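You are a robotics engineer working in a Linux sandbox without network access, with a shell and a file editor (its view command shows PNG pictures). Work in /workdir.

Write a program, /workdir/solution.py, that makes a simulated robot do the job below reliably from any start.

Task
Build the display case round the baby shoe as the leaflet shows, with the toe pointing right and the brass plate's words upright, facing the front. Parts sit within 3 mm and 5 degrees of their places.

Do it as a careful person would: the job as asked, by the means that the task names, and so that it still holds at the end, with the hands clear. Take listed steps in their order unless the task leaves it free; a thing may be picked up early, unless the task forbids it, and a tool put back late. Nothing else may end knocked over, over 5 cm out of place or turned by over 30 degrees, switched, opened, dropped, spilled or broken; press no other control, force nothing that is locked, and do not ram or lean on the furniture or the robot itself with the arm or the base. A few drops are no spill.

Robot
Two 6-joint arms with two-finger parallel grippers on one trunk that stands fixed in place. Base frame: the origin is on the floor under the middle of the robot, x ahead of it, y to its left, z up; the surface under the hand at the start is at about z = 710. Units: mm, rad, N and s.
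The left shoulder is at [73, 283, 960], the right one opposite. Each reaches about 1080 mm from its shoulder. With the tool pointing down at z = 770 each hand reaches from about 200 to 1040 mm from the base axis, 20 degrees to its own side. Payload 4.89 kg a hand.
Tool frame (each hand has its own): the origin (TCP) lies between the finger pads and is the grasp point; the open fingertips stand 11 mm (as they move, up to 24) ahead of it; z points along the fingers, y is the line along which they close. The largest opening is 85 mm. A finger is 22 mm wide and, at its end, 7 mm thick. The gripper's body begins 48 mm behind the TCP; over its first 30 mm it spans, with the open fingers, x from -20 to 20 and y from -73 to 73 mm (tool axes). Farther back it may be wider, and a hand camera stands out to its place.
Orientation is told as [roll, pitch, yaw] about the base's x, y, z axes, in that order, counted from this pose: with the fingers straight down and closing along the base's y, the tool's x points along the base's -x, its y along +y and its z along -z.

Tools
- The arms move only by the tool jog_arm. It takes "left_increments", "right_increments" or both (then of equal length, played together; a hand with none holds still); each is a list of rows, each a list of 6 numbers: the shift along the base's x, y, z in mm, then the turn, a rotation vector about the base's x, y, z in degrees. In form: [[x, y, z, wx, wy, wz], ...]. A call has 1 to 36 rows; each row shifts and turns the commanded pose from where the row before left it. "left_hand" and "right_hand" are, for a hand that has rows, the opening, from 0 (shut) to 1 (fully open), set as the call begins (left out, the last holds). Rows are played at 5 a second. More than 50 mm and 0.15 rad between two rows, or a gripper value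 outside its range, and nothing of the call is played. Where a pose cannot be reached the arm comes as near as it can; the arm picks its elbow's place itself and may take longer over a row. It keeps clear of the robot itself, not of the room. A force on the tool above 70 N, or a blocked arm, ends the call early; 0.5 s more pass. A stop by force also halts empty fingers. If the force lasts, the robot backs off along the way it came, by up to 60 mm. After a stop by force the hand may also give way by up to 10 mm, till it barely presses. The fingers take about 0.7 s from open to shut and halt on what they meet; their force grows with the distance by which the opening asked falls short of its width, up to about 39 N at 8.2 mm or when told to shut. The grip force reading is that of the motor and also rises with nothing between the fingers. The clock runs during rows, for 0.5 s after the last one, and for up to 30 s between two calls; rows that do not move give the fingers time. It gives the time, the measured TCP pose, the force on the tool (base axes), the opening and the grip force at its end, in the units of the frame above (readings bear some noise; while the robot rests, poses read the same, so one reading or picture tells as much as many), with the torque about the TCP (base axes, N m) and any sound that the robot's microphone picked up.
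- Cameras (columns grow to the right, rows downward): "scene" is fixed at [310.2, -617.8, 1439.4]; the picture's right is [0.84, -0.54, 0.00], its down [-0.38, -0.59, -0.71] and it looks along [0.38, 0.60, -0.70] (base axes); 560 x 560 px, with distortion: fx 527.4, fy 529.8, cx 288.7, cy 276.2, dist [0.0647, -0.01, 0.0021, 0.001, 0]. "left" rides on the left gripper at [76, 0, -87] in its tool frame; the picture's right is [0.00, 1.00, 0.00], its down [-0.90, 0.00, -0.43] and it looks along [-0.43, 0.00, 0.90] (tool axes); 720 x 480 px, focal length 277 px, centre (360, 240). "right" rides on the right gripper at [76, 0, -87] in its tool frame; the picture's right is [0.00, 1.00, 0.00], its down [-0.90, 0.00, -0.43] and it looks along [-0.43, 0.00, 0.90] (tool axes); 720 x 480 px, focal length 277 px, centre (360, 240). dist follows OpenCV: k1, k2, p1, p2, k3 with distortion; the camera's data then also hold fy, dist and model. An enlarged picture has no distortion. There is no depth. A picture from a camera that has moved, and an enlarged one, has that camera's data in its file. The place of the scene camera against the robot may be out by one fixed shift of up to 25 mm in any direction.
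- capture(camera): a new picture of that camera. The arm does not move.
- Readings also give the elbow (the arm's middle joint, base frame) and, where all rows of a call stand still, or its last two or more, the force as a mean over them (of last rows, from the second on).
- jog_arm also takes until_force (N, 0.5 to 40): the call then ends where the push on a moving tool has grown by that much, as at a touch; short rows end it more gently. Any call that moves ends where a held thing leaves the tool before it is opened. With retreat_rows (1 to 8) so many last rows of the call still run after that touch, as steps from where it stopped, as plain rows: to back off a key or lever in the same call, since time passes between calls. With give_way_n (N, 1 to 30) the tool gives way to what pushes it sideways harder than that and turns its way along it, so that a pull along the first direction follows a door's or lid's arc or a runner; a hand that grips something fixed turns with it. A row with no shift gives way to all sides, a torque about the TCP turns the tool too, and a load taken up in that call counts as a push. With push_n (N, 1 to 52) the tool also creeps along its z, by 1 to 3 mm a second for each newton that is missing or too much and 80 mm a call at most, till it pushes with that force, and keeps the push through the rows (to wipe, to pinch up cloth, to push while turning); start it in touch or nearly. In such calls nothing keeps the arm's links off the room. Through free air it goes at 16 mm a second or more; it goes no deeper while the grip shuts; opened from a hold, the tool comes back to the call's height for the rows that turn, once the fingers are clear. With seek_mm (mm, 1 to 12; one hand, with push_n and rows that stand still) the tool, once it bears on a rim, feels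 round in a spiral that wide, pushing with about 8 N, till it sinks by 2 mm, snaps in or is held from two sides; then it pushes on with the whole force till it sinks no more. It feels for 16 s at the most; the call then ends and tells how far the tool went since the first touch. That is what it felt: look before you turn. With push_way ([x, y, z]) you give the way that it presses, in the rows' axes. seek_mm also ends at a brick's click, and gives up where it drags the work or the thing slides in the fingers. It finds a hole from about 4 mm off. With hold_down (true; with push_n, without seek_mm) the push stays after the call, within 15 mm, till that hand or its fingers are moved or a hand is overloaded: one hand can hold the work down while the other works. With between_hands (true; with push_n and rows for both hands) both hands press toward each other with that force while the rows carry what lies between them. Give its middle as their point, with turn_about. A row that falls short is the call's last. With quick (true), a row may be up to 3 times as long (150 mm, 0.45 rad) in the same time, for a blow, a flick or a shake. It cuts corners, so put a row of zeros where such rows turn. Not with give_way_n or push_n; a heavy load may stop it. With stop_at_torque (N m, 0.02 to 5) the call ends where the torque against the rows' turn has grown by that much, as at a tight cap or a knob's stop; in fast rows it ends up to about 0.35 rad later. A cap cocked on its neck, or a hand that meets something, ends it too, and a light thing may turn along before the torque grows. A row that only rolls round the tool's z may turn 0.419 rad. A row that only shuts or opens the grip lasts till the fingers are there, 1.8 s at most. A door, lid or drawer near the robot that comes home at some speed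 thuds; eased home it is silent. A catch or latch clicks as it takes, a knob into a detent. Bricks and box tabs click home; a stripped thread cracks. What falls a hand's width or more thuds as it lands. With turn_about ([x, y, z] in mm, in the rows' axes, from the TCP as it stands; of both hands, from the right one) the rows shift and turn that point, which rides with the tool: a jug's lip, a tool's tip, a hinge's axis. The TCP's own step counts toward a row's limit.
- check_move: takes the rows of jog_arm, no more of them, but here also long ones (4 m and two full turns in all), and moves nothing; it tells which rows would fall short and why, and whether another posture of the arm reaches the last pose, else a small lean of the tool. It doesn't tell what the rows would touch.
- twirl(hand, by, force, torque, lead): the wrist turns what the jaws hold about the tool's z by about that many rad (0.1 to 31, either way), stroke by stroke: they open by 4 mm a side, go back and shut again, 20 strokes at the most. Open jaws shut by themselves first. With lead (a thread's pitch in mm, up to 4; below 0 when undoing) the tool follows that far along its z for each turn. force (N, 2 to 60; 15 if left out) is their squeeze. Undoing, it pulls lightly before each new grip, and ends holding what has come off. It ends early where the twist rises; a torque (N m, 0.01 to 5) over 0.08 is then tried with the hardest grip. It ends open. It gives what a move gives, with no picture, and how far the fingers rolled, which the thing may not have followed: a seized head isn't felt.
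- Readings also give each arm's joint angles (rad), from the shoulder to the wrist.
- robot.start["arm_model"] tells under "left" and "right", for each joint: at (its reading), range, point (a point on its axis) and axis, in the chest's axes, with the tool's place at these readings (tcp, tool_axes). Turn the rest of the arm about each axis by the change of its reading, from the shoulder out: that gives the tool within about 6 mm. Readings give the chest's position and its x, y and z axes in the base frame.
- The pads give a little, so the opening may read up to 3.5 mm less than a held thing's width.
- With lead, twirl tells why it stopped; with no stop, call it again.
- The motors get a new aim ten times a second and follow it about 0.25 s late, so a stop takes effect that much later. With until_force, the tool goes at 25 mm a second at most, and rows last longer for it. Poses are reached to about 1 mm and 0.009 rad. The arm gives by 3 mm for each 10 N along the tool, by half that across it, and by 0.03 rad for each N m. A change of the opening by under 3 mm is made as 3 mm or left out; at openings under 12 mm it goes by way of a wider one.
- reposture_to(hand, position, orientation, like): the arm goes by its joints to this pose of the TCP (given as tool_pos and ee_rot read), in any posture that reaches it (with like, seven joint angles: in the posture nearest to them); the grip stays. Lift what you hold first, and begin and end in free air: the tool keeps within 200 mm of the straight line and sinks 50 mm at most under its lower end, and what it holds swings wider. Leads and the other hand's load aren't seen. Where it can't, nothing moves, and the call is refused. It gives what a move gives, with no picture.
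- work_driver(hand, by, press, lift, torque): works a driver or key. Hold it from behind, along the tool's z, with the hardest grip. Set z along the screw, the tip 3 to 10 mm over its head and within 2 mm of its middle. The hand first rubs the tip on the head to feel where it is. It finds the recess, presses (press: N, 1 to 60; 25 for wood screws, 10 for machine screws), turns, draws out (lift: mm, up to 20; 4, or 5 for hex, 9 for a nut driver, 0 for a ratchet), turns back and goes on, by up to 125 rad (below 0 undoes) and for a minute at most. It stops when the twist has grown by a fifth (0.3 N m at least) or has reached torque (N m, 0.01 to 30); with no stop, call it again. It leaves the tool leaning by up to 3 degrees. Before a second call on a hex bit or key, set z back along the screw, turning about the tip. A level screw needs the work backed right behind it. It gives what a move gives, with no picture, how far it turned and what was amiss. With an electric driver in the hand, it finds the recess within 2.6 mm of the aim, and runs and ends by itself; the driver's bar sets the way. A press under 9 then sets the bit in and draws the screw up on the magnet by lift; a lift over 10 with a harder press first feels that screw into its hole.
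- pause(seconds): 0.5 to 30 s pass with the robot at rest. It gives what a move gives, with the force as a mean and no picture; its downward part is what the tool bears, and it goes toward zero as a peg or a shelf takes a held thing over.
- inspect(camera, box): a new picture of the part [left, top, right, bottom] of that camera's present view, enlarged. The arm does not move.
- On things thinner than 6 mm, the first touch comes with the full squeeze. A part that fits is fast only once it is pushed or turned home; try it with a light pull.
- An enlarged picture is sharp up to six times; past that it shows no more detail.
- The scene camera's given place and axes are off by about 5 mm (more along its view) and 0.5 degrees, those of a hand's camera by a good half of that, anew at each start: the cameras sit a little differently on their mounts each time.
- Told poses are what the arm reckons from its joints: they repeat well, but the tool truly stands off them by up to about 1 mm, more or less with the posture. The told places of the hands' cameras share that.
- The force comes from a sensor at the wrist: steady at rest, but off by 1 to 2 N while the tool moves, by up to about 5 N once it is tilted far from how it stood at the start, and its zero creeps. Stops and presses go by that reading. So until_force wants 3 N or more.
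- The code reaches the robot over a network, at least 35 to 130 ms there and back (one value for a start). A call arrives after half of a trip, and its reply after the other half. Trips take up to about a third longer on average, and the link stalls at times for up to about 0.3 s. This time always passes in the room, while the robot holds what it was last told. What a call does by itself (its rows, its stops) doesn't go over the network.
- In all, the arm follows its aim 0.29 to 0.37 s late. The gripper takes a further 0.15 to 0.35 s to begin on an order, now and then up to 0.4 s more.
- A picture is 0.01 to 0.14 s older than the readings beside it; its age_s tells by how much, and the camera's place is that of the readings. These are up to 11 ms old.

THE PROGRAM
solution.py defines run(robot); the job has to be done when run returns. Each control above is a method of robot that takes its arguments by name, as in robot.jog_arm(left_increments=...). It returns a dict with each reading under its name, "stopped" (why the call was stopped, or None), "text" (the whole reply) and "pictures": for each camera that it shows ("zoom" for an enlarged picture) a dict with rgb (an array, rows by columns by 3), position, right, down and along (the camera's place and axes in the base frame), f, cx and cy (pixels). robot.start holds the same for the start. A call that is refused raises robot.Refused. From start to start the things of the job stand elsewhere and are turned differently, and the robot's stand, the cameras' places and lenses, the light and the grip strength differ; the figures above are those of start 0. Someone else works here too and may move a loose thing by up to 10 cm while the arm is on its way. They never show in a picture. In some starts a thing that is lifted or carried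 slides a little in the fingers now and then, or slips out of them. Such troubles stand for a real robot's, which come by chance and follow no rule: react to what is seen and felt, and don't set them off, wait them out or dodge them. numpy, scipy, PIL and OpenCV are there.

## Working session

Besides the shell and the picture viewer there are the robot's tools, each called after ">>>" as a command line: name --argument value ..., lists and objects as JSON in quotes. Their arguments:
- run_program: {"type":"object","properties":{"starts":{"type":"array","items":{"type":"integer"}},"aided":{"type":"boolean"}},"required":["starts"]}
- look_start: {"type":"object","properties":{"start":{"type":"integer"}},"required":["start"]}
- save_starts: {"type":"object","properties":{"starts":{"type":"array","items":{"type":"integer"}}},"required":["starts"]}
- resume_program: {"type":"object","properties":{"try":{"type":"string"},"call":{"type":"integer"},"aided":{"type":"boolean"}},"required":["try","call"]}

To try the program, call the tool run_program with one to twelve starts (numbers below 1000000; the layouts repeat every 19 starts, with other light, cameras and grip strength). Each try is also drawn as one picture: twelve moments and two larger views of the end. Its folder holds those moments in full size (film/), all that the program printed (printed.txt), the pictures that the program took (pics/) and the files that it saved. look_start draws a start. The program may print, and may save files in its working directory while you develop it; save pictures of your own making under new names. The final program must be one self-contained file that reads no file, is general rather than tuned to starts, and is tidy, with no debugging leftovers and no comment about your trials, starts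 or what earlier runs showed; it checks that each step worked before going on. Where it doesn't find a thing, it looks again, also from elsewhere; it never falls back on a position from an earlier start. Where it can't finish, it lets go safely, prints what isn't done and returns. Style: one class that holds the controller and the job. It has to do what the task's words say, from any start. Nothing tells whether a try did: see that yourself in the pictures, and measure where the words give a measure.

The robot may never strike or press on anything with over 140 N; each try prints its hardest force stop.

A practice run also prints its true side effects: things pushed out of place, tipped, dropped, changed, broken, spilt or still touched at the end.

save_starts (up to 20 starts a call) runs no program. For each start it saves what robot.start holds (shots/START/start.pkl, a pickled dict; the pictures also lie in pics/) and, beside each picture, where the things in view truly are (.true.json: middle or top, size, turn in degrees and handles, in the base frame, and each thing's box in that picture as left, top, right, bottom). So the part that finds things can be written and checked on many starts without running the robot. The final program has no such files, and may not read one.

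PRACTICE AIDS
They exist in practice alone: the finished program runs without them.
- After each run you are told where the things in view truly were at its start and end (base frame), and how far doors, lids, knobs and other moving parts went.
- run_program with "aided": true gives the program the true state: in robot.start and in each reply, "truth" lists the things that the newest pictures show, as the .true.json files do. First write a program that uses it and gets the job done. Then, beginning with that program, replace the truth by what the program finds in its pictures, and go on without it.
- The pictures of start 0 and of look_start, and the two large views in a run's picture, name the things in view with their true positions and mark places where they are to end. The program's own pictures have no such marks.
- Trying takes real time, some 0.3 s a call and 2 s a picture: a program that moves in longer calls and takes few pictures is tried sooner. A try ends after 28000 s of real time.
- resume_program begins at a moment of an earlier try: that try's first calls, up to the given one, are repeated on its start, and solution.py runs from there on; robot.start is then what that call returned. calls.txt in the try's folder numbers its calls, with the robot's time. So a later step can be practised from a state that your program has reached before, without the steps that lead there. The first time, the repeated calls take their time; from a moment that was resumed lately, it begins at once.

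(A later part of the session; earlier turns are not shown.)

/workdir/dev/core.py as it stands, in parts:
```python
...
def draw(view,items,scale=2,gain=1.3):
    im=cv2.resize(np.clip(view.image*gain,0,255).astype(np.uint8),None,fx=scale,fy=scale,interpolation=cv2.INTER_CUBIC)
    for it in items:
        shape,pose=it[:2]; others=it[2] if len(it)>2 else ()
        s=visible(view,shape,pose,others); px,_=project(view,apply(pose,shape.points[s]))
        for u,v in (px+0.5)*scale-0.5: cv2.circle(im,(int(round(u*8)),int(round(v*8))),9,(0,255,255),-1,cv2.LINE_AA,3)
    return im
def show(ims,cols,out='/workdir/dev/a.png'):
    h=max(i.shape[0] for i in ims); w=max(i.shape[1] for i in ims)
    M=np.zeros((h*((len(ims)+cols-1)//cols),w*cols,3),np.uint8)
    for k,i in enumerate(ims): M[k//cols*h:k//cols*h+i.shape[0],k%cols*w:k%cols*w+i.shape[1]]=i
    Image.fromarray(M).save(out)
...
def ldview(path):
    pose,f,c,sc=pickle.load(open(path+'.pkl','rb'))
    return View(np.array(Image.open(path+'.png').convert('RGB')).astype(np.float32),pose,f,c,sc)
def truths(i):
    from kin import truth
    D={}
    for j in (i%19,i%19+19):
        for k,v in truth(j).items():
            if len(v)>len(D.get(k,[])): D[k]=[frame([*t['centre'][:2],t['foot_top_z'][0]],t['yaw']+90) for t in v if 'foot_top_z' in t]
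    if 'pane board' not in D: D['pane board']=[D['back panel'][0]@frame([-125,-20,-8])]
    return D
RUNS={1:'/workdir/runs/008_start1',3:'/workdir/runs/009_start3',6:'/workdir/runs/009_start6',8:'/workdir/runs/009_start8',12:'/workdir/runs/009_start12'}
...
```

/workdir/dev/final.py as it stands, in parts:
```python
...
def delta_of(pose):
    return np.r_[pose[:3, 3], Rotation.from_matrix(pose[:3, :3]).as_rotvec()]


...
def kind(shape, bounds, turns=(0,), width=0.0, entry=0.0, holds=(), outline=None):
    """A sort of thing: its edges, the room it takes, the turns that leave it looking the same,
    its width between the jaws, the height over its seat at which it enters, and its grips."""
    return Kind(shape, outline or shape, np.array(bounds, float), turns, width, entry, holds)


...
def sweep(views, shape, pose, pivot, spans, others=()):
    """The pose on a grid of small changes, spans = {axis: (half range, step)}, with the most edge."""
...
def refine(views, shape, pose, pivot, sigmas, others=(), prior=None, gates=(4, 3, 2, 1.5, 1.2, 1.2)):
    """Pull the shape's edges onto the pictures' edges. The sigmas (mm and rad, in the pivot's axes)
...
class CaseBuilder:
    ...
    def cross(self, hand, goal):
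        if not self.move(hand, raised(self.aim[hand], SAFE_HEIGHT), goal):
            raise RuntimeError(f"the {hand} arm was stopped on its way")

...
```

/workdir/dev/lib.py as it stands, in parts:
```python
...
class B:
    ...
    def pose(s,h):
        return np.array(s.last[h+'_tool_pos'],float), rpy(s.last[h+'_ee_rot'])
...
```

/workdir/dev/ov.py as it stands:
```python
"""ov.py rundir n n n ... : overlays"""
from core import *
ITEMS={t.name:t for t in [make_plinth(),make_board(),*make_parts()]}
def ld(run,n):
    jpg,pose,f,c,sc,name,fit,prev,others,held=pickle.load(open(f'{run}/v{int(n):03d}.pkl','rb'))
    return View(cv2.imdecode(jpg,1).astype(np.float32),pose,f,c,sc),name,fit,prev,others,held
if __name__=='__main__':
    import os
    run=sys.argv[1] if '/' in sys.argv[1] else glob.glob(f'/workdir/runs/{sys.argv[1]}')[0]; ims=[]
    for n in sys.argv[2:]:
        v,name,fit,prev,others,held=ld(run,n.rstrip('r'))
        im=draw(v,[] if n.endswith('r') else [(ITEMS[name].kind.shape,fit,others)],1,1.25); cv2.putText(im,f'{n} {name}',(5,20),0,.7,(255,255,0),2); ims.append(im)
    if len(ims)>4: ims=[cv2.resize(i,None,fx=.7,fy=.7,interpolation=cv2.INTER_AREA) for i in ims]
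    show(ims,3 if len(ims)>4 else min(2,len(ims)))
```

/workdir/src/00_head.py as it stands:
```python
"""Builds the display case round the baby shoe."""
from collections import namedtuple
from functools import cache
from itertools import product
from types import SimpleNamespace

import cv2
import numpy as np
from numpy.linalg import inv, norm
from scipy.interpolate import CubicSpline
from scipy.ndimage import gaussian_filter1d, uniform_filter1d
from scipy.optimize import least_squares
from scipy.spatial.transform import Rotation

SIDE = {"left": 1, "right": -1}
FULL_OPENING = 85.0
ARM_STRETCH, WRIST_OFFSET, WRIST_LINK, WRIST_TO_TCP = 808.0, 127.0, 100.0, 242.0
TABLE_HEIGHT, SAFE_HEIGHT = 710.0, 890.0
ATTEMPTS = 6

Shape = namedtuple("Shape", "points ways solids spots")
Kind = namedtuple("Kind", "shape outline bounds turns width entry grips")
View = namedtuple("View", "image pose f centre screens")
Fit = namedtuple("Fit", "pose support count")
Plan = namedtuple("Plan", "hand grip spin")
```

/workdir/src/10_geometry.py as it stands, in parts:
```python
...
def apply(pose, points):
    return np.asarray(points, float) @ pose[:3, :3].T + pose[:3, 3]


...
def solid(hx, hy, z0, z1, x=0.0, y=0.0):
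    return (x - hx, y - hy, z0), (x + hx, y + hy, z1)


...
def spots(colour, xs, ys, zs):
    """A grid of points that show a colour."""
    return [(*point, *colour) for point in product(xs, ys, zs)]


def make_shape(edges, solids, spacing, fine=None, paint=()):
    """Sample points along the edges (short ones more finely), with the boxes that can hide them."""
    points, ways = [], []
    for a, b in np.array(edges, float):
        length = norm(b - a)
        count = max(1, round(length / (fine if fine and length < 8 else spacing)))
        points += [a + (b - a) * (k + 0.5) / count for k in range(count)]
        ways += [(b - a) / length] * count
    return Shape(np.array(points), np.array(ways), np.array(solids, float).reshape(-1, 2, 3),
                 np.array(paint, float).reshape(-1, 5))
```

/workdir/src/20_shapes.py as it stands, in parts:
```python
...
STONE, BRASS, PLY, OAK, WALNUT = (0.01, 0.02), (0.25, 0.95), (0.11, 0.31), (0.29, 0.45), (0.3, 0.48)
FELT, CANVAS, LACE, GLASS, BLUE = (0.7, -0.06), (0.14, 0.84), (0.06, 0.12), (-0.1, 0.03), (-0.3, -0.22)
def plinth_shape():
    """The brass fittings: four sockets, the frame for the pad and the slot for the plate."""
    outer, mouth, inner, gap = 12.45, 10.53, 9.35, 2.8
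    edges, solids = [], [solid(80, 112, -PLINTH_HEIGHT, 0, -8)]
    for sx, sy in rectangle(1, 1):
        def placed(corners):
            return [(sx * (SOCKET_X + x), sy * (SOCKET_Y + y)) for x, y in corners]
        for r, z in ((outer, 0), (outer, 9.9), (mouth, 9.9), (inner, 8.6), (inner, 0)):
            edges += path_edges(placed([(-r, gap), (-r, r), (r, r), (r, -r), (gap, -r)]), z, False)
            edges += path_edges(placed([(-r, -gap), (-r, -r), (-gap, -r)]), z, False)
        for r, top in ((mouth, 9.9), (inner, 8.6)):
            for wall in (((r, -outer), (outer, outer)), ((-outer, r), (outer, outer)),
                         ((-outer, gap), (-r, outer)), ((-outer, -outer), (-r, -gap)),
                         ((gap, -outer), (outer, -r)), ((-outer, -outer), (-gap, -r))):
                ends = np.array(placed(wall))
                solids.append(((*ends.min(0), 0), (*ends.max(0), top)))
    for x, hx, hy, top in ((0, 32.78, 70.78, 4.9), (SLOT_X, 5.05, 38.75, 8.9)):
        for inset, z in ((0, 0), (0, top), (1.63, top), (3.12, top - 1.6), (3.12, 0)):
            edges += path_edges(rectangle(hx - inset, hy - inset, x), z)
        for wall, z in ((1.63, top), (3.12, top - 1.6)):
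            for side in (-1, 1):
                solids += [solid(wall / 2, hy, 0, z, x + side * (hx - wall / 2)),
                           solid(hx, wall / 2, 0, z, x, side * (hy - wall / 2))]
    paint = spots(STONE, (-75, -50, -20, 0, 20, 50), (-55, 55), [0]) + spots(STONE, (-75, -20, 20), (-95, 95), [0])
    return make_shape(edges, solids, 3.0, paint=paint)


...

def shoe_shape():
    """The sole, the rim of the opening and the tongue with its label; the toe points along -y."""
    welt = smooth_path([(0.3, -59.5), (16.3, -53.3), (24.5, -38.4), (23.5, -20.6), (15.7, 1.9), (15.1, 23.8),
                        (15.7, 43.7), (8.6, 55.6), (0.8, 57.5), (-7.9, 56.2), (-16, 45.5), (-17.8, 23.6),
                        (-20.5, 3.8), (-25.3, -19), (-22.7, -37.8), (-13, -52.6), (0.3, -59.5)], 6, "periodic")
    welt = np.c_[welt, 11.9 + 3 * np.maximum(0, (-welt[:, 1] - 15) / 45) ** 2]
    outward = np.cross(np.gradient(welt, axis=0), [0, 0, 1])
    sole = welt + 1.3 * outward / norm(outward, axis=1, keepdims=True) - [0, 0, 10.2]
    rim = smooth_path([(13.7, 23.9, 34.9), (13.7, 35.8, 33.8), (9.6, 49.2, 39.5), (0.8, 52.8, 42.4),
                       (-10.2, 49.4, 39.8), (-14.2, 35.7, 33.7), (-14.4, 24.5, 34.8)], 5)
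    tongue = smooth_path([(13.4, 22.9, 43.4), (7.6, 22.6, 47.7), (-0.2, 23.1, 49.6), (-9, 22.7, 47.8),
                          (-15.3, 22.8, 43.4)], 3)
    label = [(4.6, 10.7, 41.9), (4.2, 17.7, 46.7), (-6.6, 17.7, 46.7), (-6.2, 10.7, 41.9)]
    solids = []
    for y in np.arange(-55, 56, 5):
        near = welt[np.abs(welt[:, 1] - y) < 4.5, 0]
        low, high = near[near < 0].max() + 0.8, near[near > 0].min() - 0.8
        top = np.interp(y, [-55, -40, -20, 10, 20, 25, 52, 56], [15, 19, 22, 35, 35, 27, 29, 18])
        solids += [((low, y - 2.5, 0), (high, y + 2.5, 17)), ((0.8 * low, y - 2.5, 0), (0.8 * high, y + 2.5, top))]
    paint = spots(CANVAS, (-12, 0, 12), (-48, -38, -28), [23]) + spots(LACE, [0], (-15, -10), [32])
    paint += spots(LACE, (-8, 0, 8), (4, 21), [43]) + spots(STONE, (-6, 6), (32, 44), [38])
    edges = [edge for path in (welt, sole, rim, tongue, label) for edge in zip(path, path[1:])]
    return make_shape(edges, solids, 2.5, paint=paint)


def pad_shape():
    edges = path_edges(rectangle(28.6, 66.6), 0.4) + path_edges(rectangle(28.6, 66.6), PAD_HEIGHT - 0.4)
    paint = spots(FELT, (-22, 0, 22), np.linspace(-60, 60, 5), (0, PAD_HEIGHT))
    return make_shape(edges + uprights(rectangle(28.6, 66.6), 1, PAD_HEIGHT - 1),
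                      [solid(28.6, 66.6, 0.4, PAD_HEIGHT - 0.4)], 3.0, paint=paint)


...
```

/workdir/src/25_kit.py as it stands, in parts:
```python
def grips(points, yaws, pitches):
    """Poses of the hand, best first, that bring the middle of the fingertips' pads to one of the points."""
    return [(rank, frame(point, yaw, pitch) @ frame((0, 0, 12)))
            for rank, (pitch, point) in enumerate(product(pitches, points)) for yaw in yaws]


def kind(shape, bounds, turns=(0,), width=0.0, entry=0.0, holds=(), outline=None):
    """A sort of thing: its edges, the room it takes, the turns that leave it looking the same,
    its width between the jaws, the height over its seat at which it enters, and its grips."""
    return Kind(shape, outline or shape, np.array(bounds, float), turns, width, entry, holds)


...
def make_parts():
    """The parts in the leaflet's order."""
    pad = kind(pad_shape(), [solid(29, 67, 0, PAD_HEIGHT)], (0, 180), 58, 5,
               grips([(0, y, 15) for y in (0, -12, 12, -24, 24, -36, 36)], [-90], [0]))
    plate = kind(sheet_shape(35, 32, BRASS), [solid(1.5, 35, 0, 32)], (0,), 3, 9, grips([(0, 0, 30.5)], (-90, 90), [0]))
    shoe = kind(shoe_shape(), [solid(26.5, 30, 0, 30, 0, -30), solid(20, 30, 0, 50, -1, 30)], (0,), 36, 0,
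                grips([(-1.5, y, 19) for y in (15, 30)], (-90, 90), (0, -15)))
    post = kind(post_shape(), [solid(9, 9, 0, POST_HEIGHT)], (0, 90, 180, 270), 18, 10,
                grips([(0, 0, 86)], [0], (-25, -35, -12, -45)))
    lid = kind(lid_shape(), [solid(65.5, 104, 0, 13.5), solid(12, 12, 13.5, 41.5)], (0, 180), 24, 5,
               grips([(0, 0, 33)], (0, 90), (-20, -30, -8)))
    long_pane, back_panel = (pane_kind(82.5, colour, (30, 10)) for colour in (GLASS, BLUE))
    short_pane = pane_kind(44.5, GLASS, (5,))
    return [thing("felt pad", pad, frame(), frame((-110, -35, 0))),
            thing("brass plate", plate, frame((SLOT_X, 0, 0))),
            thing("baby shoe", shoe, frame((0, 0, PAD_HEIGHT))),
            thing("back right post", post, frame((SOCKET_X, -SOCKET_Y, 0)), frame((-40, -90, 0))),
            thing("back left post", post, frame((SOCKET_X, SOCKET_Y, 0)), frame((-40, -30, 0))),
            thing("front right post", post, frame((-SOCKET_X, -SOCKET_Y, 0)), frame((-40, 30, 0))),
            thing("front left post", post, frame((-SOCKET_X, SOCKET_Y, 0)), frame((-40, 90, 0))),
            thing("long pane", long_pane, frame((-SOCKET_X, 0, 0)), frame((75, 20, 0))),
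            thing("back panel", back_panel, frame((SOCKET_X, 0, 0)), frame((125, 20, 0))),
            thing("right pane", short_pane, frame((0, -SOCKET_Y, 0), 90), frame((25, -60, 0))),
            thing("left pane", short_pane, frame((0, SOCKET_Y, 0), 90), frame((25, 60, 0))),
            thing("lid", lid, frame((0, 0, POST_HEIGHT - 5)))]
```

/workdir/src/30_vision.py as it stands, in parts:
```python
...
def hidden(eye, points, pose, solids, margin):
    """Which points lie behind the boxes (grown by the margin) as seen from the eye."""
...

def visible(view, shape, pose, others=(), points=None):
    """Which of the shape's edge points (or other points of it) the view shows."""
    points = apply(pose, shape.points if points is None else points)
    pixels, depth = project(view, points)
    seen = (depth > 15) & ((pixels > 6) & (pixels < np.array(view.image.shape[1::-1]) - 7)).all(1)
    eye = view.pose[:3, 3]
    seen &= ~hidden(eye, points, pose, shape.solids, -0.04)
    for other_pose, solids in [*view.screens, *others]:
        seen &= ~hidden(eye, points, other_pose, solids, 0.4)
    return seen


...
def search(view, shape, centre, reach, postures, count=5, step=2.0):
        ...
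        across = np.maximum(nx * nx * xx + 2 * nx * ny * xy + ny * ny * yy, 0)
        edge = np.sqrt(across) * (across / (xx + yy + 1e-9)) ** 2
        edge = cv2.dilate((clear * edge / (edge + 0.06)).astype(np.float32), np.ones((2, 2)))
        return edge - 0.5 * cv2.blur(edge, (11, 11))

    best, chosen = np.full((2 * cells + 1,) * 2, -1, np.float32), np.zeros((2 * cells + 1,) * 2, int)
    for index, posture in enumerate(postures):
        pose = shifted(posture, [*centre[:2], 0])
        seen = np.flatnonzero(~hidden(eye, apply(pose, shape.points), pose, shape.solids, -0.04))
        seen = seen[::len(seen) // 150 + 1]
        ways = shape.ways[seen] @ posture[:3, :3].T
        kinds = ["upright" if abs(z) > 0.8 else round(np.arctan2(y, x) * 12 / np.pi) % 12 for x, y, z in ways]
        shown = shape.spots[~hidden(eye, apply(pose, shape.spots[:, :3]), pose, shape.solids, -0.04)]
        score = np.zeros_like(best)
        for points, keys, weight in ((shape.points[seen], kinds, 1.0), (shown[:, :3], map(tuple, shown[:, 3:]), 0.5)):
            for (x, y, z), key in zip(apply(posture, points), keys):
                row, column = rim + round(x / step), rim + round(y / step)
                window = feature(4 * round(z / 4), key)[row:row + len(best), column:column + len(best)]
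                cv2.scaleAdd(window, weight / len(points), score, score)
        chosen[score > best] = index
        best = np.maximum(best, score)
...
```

>>> run_program --starts '[4]' --aided true

```text
start 4: the program ran to its end; ended at 203 s after 105 calls; force stops 0; side effects: none; picture: runs/011_start4/film.png
truly, at the start (base frame, mm): stone plinth middle [756.0, -40.0, 727.0], turned -88.0 degrees; felt pad middle [601.0, 213.0, 727.0], turned -88.0 degrees; baby shoe middle [635.0, -277.0, 743.0], turned -2.0 degrees; corner post middle [668.0, 340.0, 768.0], turned -88.0 degrees; corner post middle [669.0, 280.0, 768.0], turned -88.0 degrees; corner post middle [671.0, 220.0, 768.0], turned -88.0 degrees; corner post middle [673.0, 160.0, 768.0], turned -88.0 degrees; back panel middle [835.0, 275.0, 767.0], turned -88.0 degrees; long pane middle [785.0, 273.0, 767.0], turned -88.0 degrees; short pane middle [734.0, 312.0, 767.0], turned -88.0 degrees; short pane middle [737.0, 192.0, 767.0], turned -88.0 degrees; case lid middle [789.0, -294.0, 741.0], turned -83.0 degrees; brass plate middle [604.0, -388.0, 734.0], turned -83.0 degrees; case lid board middle [710.0, -304.0, 722.0], turned -83.0 degrees; pane board middle [710.0, 251.0, 722.0], turned -88.0 degrees; display case leaflet middle [1034.0, -227.0, 843.0], turned -95.0 degrees
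truly, at the end (base frame, mm): stone plinth middle [756.0, -40.0, 727.0], turned -88.0 degrees; felt pad middle [601.0, 213.0, 727.0], turned -88.0 degrees; baby shoe middle [631.0, -278.0, 743.0], turned 0.0 degrees; corner post middle [668.0, 340.0, 768.0], turned -88.0 degrees; corner post middle [669.0, 280.0, 768.0], turned -88.0 degrees; corner post middle [671.0, 220.0, 768.0], turned -88.0 degrees; corner post middle [673.0, 160.0, 768.0], turned -88.0 degrees; back panel middle [835.0, 275.0, 767.0], turned -88.0 degrees; long pane middle [785.0, 273.0, 767.0], turned -88.0 degrees; short pane middle [734.0, 312.0, 767.0], turned -88.0 degrees; short pane middle [737.0, 192.0, 767.0], turned -88.0 degrees; case lid middle [789.0, -294.0, 741.0], turned -83.0 degrees; brass plate middle [604.0, -388.0, 734.0], turned -83.0 degrees; case lid board middle [710.0, -304.0, 722.0], turned -83.0 degrees; right desk drawer middle [665.0, -200.0, 615.0], slid to 0.0 (shut 0.0, open 260.0); display case leaflet middle [1034.0, -227.0, 843.0], turned -95.0 degrees
truly, parts that move: right desk drawer slides from 0 (shut) to 260 (open) mm: 0 at the start, 0 to 0 on the way, 0 at the end
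```

```bash
cd /workdir; sed -n '/GRIP/,$p' $(ls -d runs/*/ | tail -1)log.txt | cut -c1-170 | grep -v "hand=0.82"
```

```text
GRIP 0 19 -90
  #17 ok  baby shoe s=0.88 n=256 p=0.84 [635.0 -276.9 719.2 | y88.1 t0.1] [ 0.43  0.05  0.26  0.09  0.02 -0.06]
   T0 [([635.0, -277.0, 743.0], 88.0, 0)]
    c41 t=65 r d=[  -0.19   -0.86 -140.45] at [635.4 -277.8 750.9 | y-1.7 t0.1] F [0.9, -0.4, -0.4] w 70.4 
    c42 t=67 r d=[0. 0. 0.] at [635.6 -277.7 751.4 | y-1.8 t0.2] F [1.5, -0.2, 0.7] w 35.8 right_hand=0.00 
   T1 [([634.0, -277.0, 743.0], 88.0, 1)]
   T2 [([634.0, -277.0, 773.0], 89.0, 1)] exp [ 634.23 -276.76  773.95] 88.26362372363117
  #18 ok  baby shoe s=0.78 n=161 p=0.78 [636.5 -276.0 747.3 | y89.6 t1.9] [ 0.83 -2.32 -1.62 -1.84 -1.02  1.37]
    c46 t=74 r d=[  0.   0. -33.] at [635.2 -277.7 751.4 | y-1.7 t0.1] F [-0.3, -0.2, 0.1] w 35.8 STOP row 18 (right hand): touch; the commanded pose now lies on the row'
GRIP 0 15 -90
  #19 ok  baby shoe s=0.88 n=256 p=0.84 [634.0 -277.0 719.2 | y88.5 t0.3] [-0.22  0.11  0.23  0.05 -0.07  0.19]
   T0 [([634.0, -277.0, 743.0], 88.0, 0)]
    c52 t=89 r d=[   0.1    -0.01 -143.83] at [634.6 -278.8 744.7 | y-1.7 t0.1] F [0.2, -0.2, 0.1] w 70.4 
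    c53 t=92 r d=[0. 0. 0.] at [634.7 -278.6 745.5 | y-1.7 t0.1] F [-0.5, -0.7, 2.8] w 40.3 right_hand=0.00 
   T1 [([634.0, -277.0, 743.0], 88.0, 0)]
   T2 [([634.0, -277.0, 772.0], 88.0, 0)] exp [ 634.03 -276.91  773.38] 88.4519711011551
  #20 ok  baby shoe s=0.65 n=164 p=0.77 [635.1 -276.4 748.1 | y87.1 t0.8] [ 0.53 -1.24 -0.23 -1.19 -0.1  -1.31]
    c57 t=99 r d=[  0.   0. -33.] at [633.9 -278.1 745.5 | y-1.7 t0.1] F [0.1, -0.2, 0.6] w 40.3 STOP row 18 (right hand): touch; the commanded pose now lies on the row's
GRIP -12 15 -90
  #21 ok  baby shoe s=0.86 n=257 p=0.84 [633.0 -277.0 720.3 | y88.5 t0.5] [-0.12  0.84  1.94  0.1   0.12  0.02]
   T0 [([633.0, -277.0, 743.0], 88.0, 0)]
    c63 t=114 r d=[  -0.98   -0.08 -143.08] at [646.4 -278.7 748.3 | y-1.7 t0.1] F [-0.4, -0.1, -1.1] w 70.1 
    c64 t=116 r d=[0. 0. 0.] at [646.5 -278.7 749.4 | y-1.7 t0.2] F [0.2, -0.1, 2.5] w 41.3 right_hand=0.00 
   T1 [([633.0, -277.0, 743.0], 87.0, 0)]
   T2 [([633.0, -277.0, 772.0], 87.0, 0)] exp [ 632.84 -277.05  773.92] 88.47208498863057
  #22 ok  baby shoe s=0.76 n=176 p=0.79 [633.8 -276.1 746.6 | y88.4 t0.7] [ 0.92 -1.19 -2.35 -0.69 -0.69 -0.04]
    c68 t=123 r d=[  0.   0. -33.] at [646.0 -278.7 749.4 | y-1.7 t0.2] F [0.9, -0.5, 0.5] w 41.3 STOP row 18 (right hand): touch; the commanded pose now lies on the row'
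GRIP 8 15 -90
  #23 ok  baby shoe s=0.88 n=253 p=0.84 [632.7 -277.8 719.0 | y87.2 t0.4] [-0.74 -0.05  0.12 -0.1  -0.13 -1.23]
   T0 [([633.0, -278.0, 743.0], 87.0, 0)]
    c74 t=138 r d=[  -0.61   -0.25 -143.71] at [625.5 -278.7 745.3 | y-2.7 t0.7] F [0.3, -0.8, 0.0] w 70.7 
    c75 t=140 r d=[0. 0. 0.] at [625.3 -278.6 746.2 | y-2.5 t0.6] F [1.8, 0.7, 2.6] w 38.7 right_hand=0.00 
   T1 [([632.0, -278.0, 743.0], 87.0, 1)]
   T2 [([632.0, -278.0, 772.0], 87.0, 1)] exp [ 632.52 -277.75  772.49] 87.17754060791336
  #24 ok  baby shoe s=0.74 n=170 p=0.73 [636.1 -277.4 744.2 | y86.7 t2.3] [ 0.35 -3.89 -3.25 -3.05  0.05 -0.51]
    c79 t=148 r d=[  0.   0. -33.] at [625.5 -278.3 746.2 | y-2.7 t0.8] F [0.5, -0.2, 1.3] w 38.7 STOP row 18 (right hand): touch; the commanded pose now lies on the row'
GRIP 25 19 -90
  #25 ok  baby shoe s=0.93 n=245 p=0.83 [631.8 -277.6 719.8 | y87.5 t0.6] [ 0.03  0.41  2.3  -0.08  0.12  0.3 ]
   T0 [([632.0, -278.0, 743.0], 87.0, 0)]
    c85 t=162 r d=[  -0.27   -0.47 -138.93] at [607.3 -278.1 750.2 | y-2.6 t0.8] F [0.0, -0.2, 0.3] w 70.4 
    c86 t=164 r d=[0. 0. 0.] at [607.5 -277.8 752.5 | y-2.7 t0.8] F [-1.9, 0.5, 9.8] w 29.1 right_hand=0.00 
   T1 [([633.0, -278.0, 743.0], 90.0, 0)]
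   T2 [([632.0, -277.0, 770.0], 91.0, 0)] exp [ 631.8  -277.68  771.7 ] 87.59188359508677
  #26 ok  baby shoe s=0.68 n=119 p=0.70 [632.0 -278.9 746.5 | y85.4 t0.6] [-1.38 -0.5  -0.2  -0.38 -0.15 -2.2 ]
    c90 t=171 r d=[  0.   0. -33.] at [607.4 -277.7 752.8 | y-2.6 t0.8] F [0.6, -0.1, 0.1] w 28.8 STOP row 17 (right hand): touch; the commanded pose now lies on the row'
GRIP -28 15 -90
  #27 ok  baby shoe s=0.88 n=260 p=0.81 [631.8 -277.6 721.2 | y90.6 t0.8] [-0.03 -0.22  4.52  0.09  0.02  3.04]
   T0 [([632.0, -277.0, 743.0], 91.0, 0)]
    c96 t=186 r d=[   0.43    1.76 -141.63] at [659.8 -278.2 747.7 | y0.4 t0.6] F [0.2, 0.1, 0.1] w 70.1 
    c97 t=189 r d=[0. 0. 0.] at [659.5 -278.0 748.9 | y0.5 t0.7] F [-0.6, -0.3, 2.1] w 42.9 right_hand=0.00 
   T1 [([633.0, -278.0, 745.0], 90.0, 3)]
   T2 [([632.0, -278.0, 773.0], 90.0, 3)] exp [ 631.81 -277.82  775.22] 90.57533334254818
  #28 ok  baby shoe s=0.78 n=197 p=0.76 [635.5 -276.9 744.9 | y89.3 t1.7] [ 0.69 -4.12 -5.25 -2.31 -0.27 -1.27]
    c101 t=196 r d=[  0.   0. -33.] at [659.5 -278.0 749.0 | y0.4 t0.6] F [0.2, -0.1, 0.9] w 42.9 STOP row 18 (right hand): touch; the commanded pose now lies on the row'
  #29 ok  baby shoe s=0.87 n=262 p=0.83 [630.7 -277.7 721.6 | y90.6 t0.8] [ 0.04  0.8   1.36  0.04 -0.07  0.05]
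   T0 [([631.0, -278.0, 743.0], 90.0, 0)]
```

```bash
cd /workdir/dev; python - <<'E'
from ov import *
ims=[]
for n in (27,24,28):
    v,name,fit,prev,others,held=ld('../runs/011_start4',n); sh=ITEMS[name].kind.shape
    ims.append(draw(v,[(sh,prev,others)],2,1.4)[:,460:990])
show(ims,3)
E
```

```text
(no output)
```

View /workdir/dev/a.png

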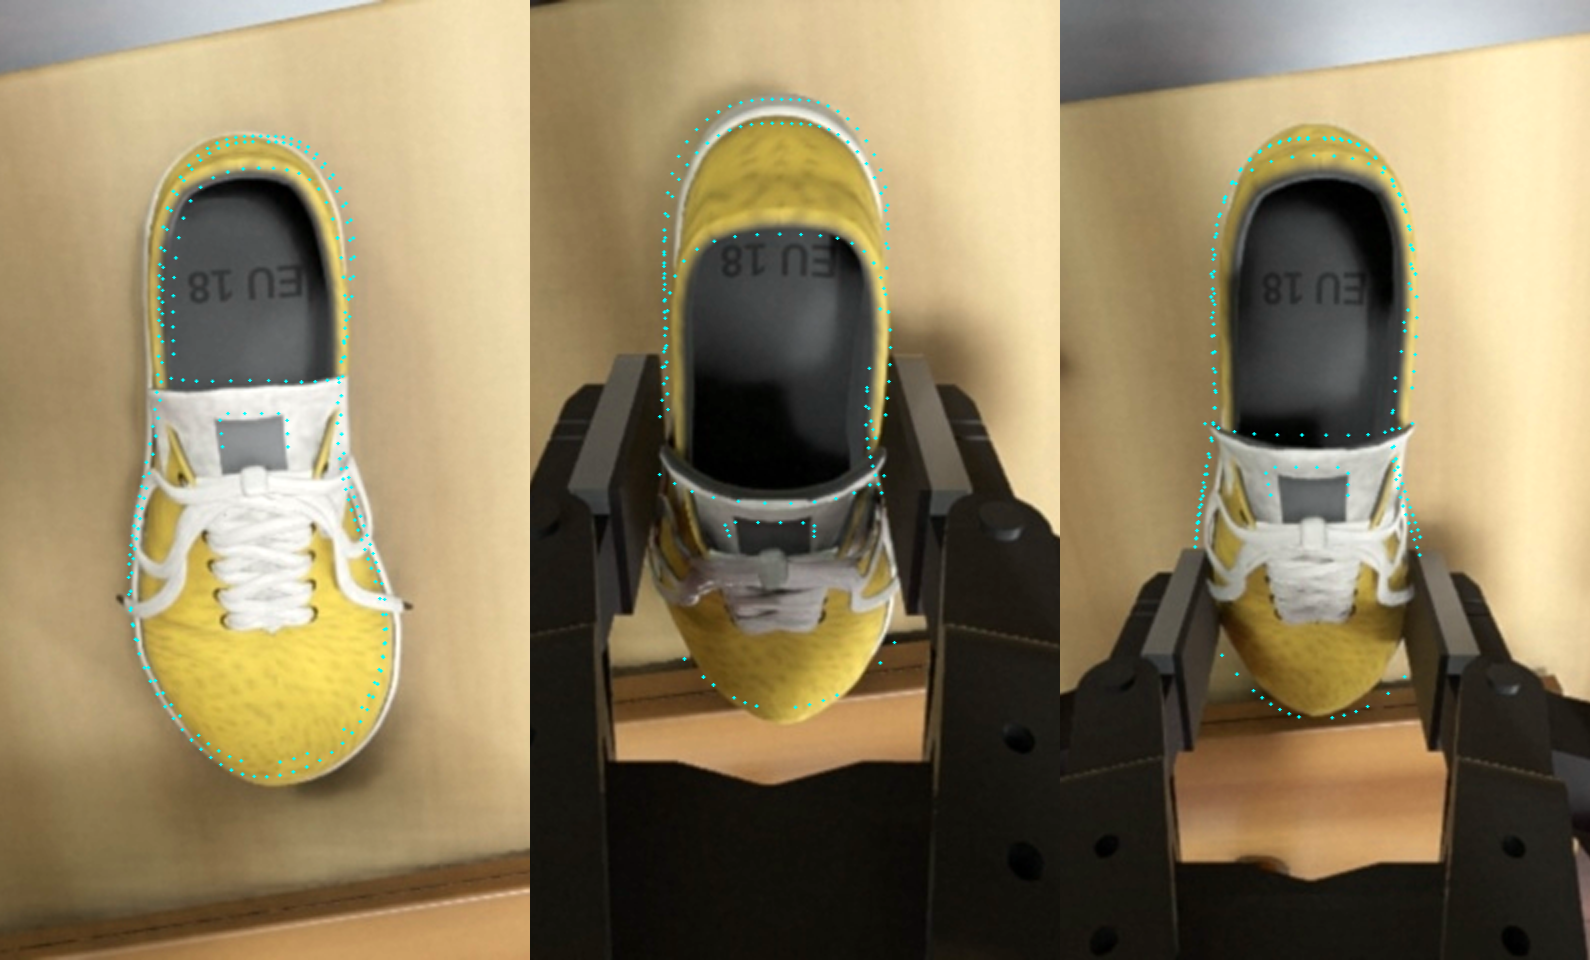

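```bash
cd /workdir/dev; cat > d6.py <<'E'
from ov import *
sh0=ITEMS['baby shoe'].kind.shape
def sq(k,c=-1.5):
    S=np.array([k,1,1]); o=np.array([c*(1-k),0,0])
    return sh0._replace(points=sh0.points*S+o,solids=sh0.solids*S+o)
ims=[]
for run,n in [('011_start4',k) for k in (18,20,22,24,26,28)]+[('010_start0',43)]:
    v,name,fit,prev,others,held=ld('../runs/'+run,n); R=[]
    for k in np.arange(.76,1.01,.02):
        sh=sq(k); p=sweep([v],sh,prev,np.eye(4),{0:(1.5,.5),1:(2,.5),2:(3,.5),5:(.06,.015)},others)
        f=refine([v],sh,p,np.eye(4),np.array([1,1,1,.01,.01,.03]),others,prev); R.append((f.support,k,f.pose))
    s,k,p=max(R,key=lambda r:r[0]); print(n,'%.2f k=%.2f'%(s,k),delta_of(inv(prev)@p)*[1,1,1,57,57,57],np.array([r[0] for r in R]))
    if n in(18,20,43): ims.append(draw(v,[(sq(k),p,others)],2,1.4)[:,460:990])
show(ims,3)
E
python d6.py
```

```text
18 0.83 k=0.86 [ 1.18  0.58  0.42  0.23 -0.06  2.71] [0.76 0.75 0.82 0.81 0.81 0.83 0.8  0.78 0.79 0.8  0.83 0.83 0.76]
20 0.83 k=0.84 [ 0.63  0.44  0.4   0.16 -0.33  0.68] [0.8  0.81 0.77 0.77 0.83 0.82 0.8  0.76 0.79 0.76 0.74 0.76 0.75]
22 0.84 k=0.86 [ 0.58  0.37 -0.64  0.06 -0.62 -0.2 ] [0.77 0.8  0.79 0.83 0.83 0.84 0.82 0.83 0.79 0.79 0.74 0.81 0.83]
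24 0.89 k=0.86 [ 1.07  0.48  0.34 -0.25 -0.62  0.75] [0.76 0.76 0.83 0.81 0.86 0.89 0.84 0.78 0.8  0.73 0.73 0.74 0.71]
26 0.94 k=0.88 [ 1.17 -0.95 -0.72 -0.52 -0.21  3.6 ] [0.73 0.75 0.79 0.81 0.89 0.93 0.94 0.92 0.83 0.81 0.76 0.74 0.7 ]
28 0.84 k=0.88 [ 0.91 -1.68 -1.71  0.64 -0.12  0.45] [0.69 0.77 0.77 0.78 0.83 0.83 0.84 0.82 0.79 0.7  0.74 0.76 0.7 ]
43 1.00 k=0.86 [-0.8   0.71  0.   -0.13 -0.19 -0.98] [0.75 0.79 0.93 0.98 0.98 1.   0.95 0.95 0.92 0.93 0.85 0.88 0.79]
```

View /workdir/dev/a.png

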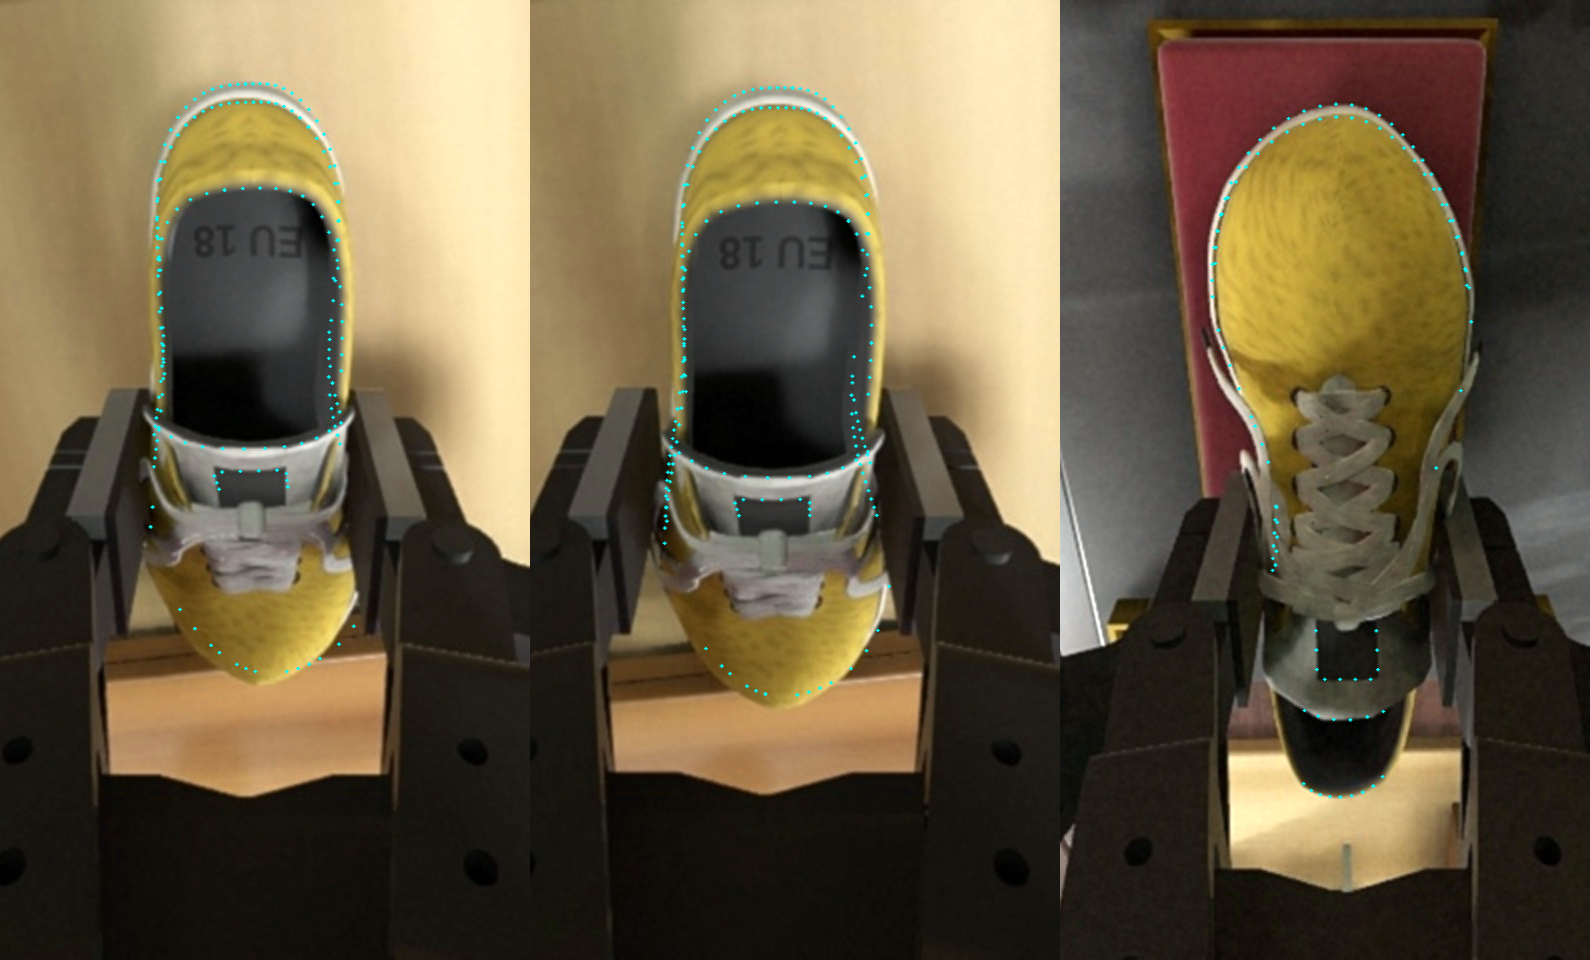

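```bash
cd /workdir; python - <<'E'
import re
def sub(f,a,b):
    s=open(f).read(); assert a in s,(f,a); open(f,'w').write(s.replace(a,b))
sub('src/00_head.py','"points ways solids spots"','"points ways faces solids spots"')
sub('src/00_head.py','"shape outline bounds turns width entry grips"','"shape outline pressed bounds turns width entry grips"')
sub('src/10_geometry.py','''    return Shape(np.array(points), np.array(ways), np.array(solids, float).reshape(-1, 2, 3),
                 np.array(paint, float).reshape(-1, 5))''','''    return Shape(np.array(points), np.array(ways), np.zeros((len(points), 3)),
                 np.array(solids, float).reshape(-1, 2, 3), np.array(paint, float).reshape(-1, 5))''')
s=open('src/20_shapes.py').read()
a=s.index('    solids = []\n    for y in np.arange(-55'); b=s.index('def pad_shape')
s=s[:a]+'''    paint = spots(CANVAS, (-12, 0, 12), (-48, -38, -28), [23]) + spots(LACE, [0], (-15, -10), [32])
    paint += spots(LACE, (-8, 0, 8), (4, 21), [43]) + spots(STONE, (-6, 6), (32, 44), [38])
    solids = [solid(13, 51, 0, 17), solid(20, 15, 0, 19, 0, -28), solid(13, 32, 0, 28, -1, 18), solid(12, 9, 0, 39, -1, 12)]
    edges = [edge for path in (welt, sole, rim, tongue, label) for edge in zip(path, path[1:])]
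    shape = make_shape(edges, solids, 2.5, paint=paint)
    _, y, z = shape.points.T
    slope = np.where(z < 8, -0.2, np.interp(y, [-35, -15, 20], [0.8, 0.3, 0.0]))
    faces = (np.cross(shape.ways, [0, 0, 1]) + slope[:, None] * [0, 0, 1]) * (z < 20)[:, None]
    return shape._replace(points=shape.points * [squash, 1, 1], faces=faces)


'''+s[b:]
s=s.replace("def shoe_shape():","def shoe_shape(squash=1.0):").replace("the toe points along -y.",'the toe points along -y.\n    The sole shows only on the side that faces the eye. A grip squashes the shoe across its width.')
open('src/20_shapes.py','w').write(s)
sub('src/30_vision.py','''def visible(view, shape, pose, others=(), points=None):
    """Which of the shape's edge points (or other points of it) the view shows."""
    points = apply(pose, shape.points if points is None else points)
''','''def exposed(eye, shape, pose, points=None):
    """Which of the shape's edge points (or other points of it) the shape itself leaves in sight."""
    if points is not None:
        return ~hidden(eye, apply(pose, points), pose, shape.solids, -0.04)
    facing = ((apply(inv(pose), eye) - shape.points) * shape.faces).sum(1) >= 0
    return facing & exposed(eye, shape, pose, shape.points)


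def visible(view, shape, pose, others=(), points=None):
    """Which of the shape's edge points (or other points of it) the view shows."""
    eye = view.pose[:3, 3]
    seen = exposed(eye, shape, pose, points)
    points = apply(pose, shape.points if points is None else points)
''')
sub('src/30_vision.py','''    seen = (depth > 15) &''','''    seen &= (depth > 15) &''')
sub('src/30_vision.py','''    eye = view.pose[:3, 3]
    seen &= ~hidden(eye, points, pose, shape.solids, -0.04)
    for other_pose, solids in [*view.screens, *others]:
        seen &= ~hidden(eye, points, other_pose, solids, 0.4)
''','''    for other_pose, solids in [*view.screens, *others]:
        seen[seen] = ~hidden(eye, points[seen], other_pose, solids, 0.4)
''')
sub('src/30_vision.py',"np.flatnonzero(~hidden(eye, apply(pose, shape.points), pose, shape.solids, -0.04))","np.flatnonzero(exposed(eye, shape, pose))")
sub('src/30_vision.py',"shape.spots[~hidden(eye, apply(pose, shape.spots[:, :3]), pose, shape.solids, -0.04)]","shape.spots[exposed(eye, shape, pose, shape.spots[:, :3])]")
sub('src/25_kit.py',"holds=(), outline=None):","holds=(), outline=None, pressed=None):")
sub('src/25_kit.py',"Kind(shape, outline or shape, np","Kind(shape, outline or shape, pressed or [shape], np")
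sub('src/25_kit.py',"""(0,), 36, 0,
                grips([(-1.5, y, 19) for y in (15, 30)], (-90, 90), (0, -15)))""","""(0,), 39, 0,
                grips([(-2, y, 17) for y in (0, 12)], (-90, 90), (0, -15)),
                pressed=[shoe_shape(squash) for squash in (0.83, 0.86, 0.89, 0.93)])""")
E
cat > dev/d7.py <<'E'
from ov import *
for i,r in RUNS.items():
    T=truths(i)['baby shoe'][0]; out=[]
    for k in range(4):
        v=ldview(f'{r}/shoe{k}'); sh=shoe_shape(); f=refine([v],sh,sweep([v],sh,T,np.eye(4),{0:(3,.3),1:(3,.3),2:(3,.75),5:(.05,.01)}),np.eye(4),np.array([3,3,1,.002,.002,.05]),(),T)
        out.append(f"{f.support:.2f} {np.round((delta_of(inv(T)@f.pose)*[1,1,1,57,57,57])[[0,1,2,5]],1)}")
    print(i,*out)
ims=[]
for run,n in [('011_start4',k) for k in (17,21,25,27,29,18,20,22,24,26,28)]+[('010_start0',k) for k in(41,42,43)]:
    v,name,fit,prev,others,held=ld('../runs/'+run,n); R=[]
    if held is None: prev=prev.copy(); prev[2,3]=718
    for k in ([1] if held is None else (.83,.86,.89,.93)):
        sh=shoe_shape(k); p=sweep([v],sh,prev,np.eye(4),{0:(1.5,.5),1:(2,.5),2:(3,.5),5:(.06,.015)},others)
        f=refine([v],sh,p,np.eye(4),np.array([2,2,2,.002,.002,.03] if held is None else [1,3,3,.05,.02,.03]),others,prev); R.append((f.support,k,f.pose,f.count))
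    s,k,p,c=max(R,key=lambda r:r[0]); print(n,c,'%.2f k=%.2f'%(s,k),delta_of(inv(prev)@p)*[1,1,1,57,57,57],np.array([r[0] for r in R]))
    if n in(27,20,43): ims.append(draw(v,[(shoe_shape(k),p,others)],2,1.4)[:,460:990])
show(ims,3)
E
cd dev; python d7.py
```

```text
1 0.90 [ 0.5 -0.1 -0.8 -0.1] 0.96 [ 0.6 -0.2  0.3 -0.1] 0.97 [ 0.3 -0.3  0.6 -0. ] 0.98 [ 0.8 -0.6  0.7 -0. ]
3 0.97 [-1.  -0.8 -0.6 -0.4] 0.95 [-0.9 -1.4 -0.4 -0.5] 0.99 [-0.9 -1.3 -0.2 -0.3] 0.98 [-0.9 -1.  -0.3 -0.4]
6 0.94 [ 0.2  0.9 -1.6 -0.3] 0.90 [ 0.5  0.3 -0.4 -0.3] 0.95 [ 0.4  0.5 -0.8 -0.6] 0.91 [ 0.5  0.5  0.1 -0.3]
8 0.92 [-0.4  1.   0.3  0.2] 0.91 [-0.3  0.2  1.1  0.4] 0.96 [-0.2  0.6  0.5  0.4] 0.99 [-0.3  0.8  0.6  0.1]
12 0.94 [-0.   0.4 -0.3  0.2] 0.98 [0.3 0.5 0.4 0.3] 0.97 [-0.4 -0.1  1.4  0.2] 0.95 [0.1 0.3 0.7 0.3]
17 134 0.90 k=1.00 [0.45 0.21 1.56 0.14 0.03 0.03] [0.9]
21 129 0.85 k=1.00 [-0.02  0.73  2.03  0.05  0.01  0.  ] [0.85]
25 139 0.95 k=1.00 [ 0.08  0.5   1.85 -0.02  0.04  0.19] [0.95]
27 115 0.93 k=1.00 [ 0.1  -0.53  2.15 -0.06  0.03  3.52] [0.93]
29 115 0.93 k=1.00 [-0.09  0.61  3.1  -0.07  0.03  0.08] [0.93]
18 79 0.96 k=0.86 [ 0.    1.31 -0.46  1.3   0.29  1.12] [0.92 0.96 0.96 0.93]
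20 84 0.96 k=0.83 [-0.31  0.73  0.68  0.29  0.19 -0.03] [0.96 0.96 0.93 0.9 ]
22 85 0.94 k=0.89 [-1.04  0.97 -3.28  1.93  0.84 -1.02] [0.86 0.9  0.94 0.93]
24 85 0.99 k=0.83 [ 0.23  1.06  0.91 -0.02 -0.03  0.44] [0.99 0.98 0.94 0.94]
26 102 0.98 k=0.86 [ 0.7  -0.76 -0.27 -0.63 -0.05  3.28] [0.96 0.98 0.97 0.89]
28 71 0.97 k=0.89 [-0.05 -0.8  -2.97  2.    0.78 -0.06] [0.94 0.94 0.97 0.89]
41 111 0.95 k=1.00 [-0.31 -0.22 -0.13  0.02 -0.02  0.08] [0.95]
42 98 0.96 k=1.00 [-0.61 -0.58  0.77  0.01  0.05 -0.79] [0.96]
43 44 1.00 k=0.83 [-1.28 -0.79  1.18 -0.68 -0.07 -1.33] [1.   1.   0.97 1.  ]
```

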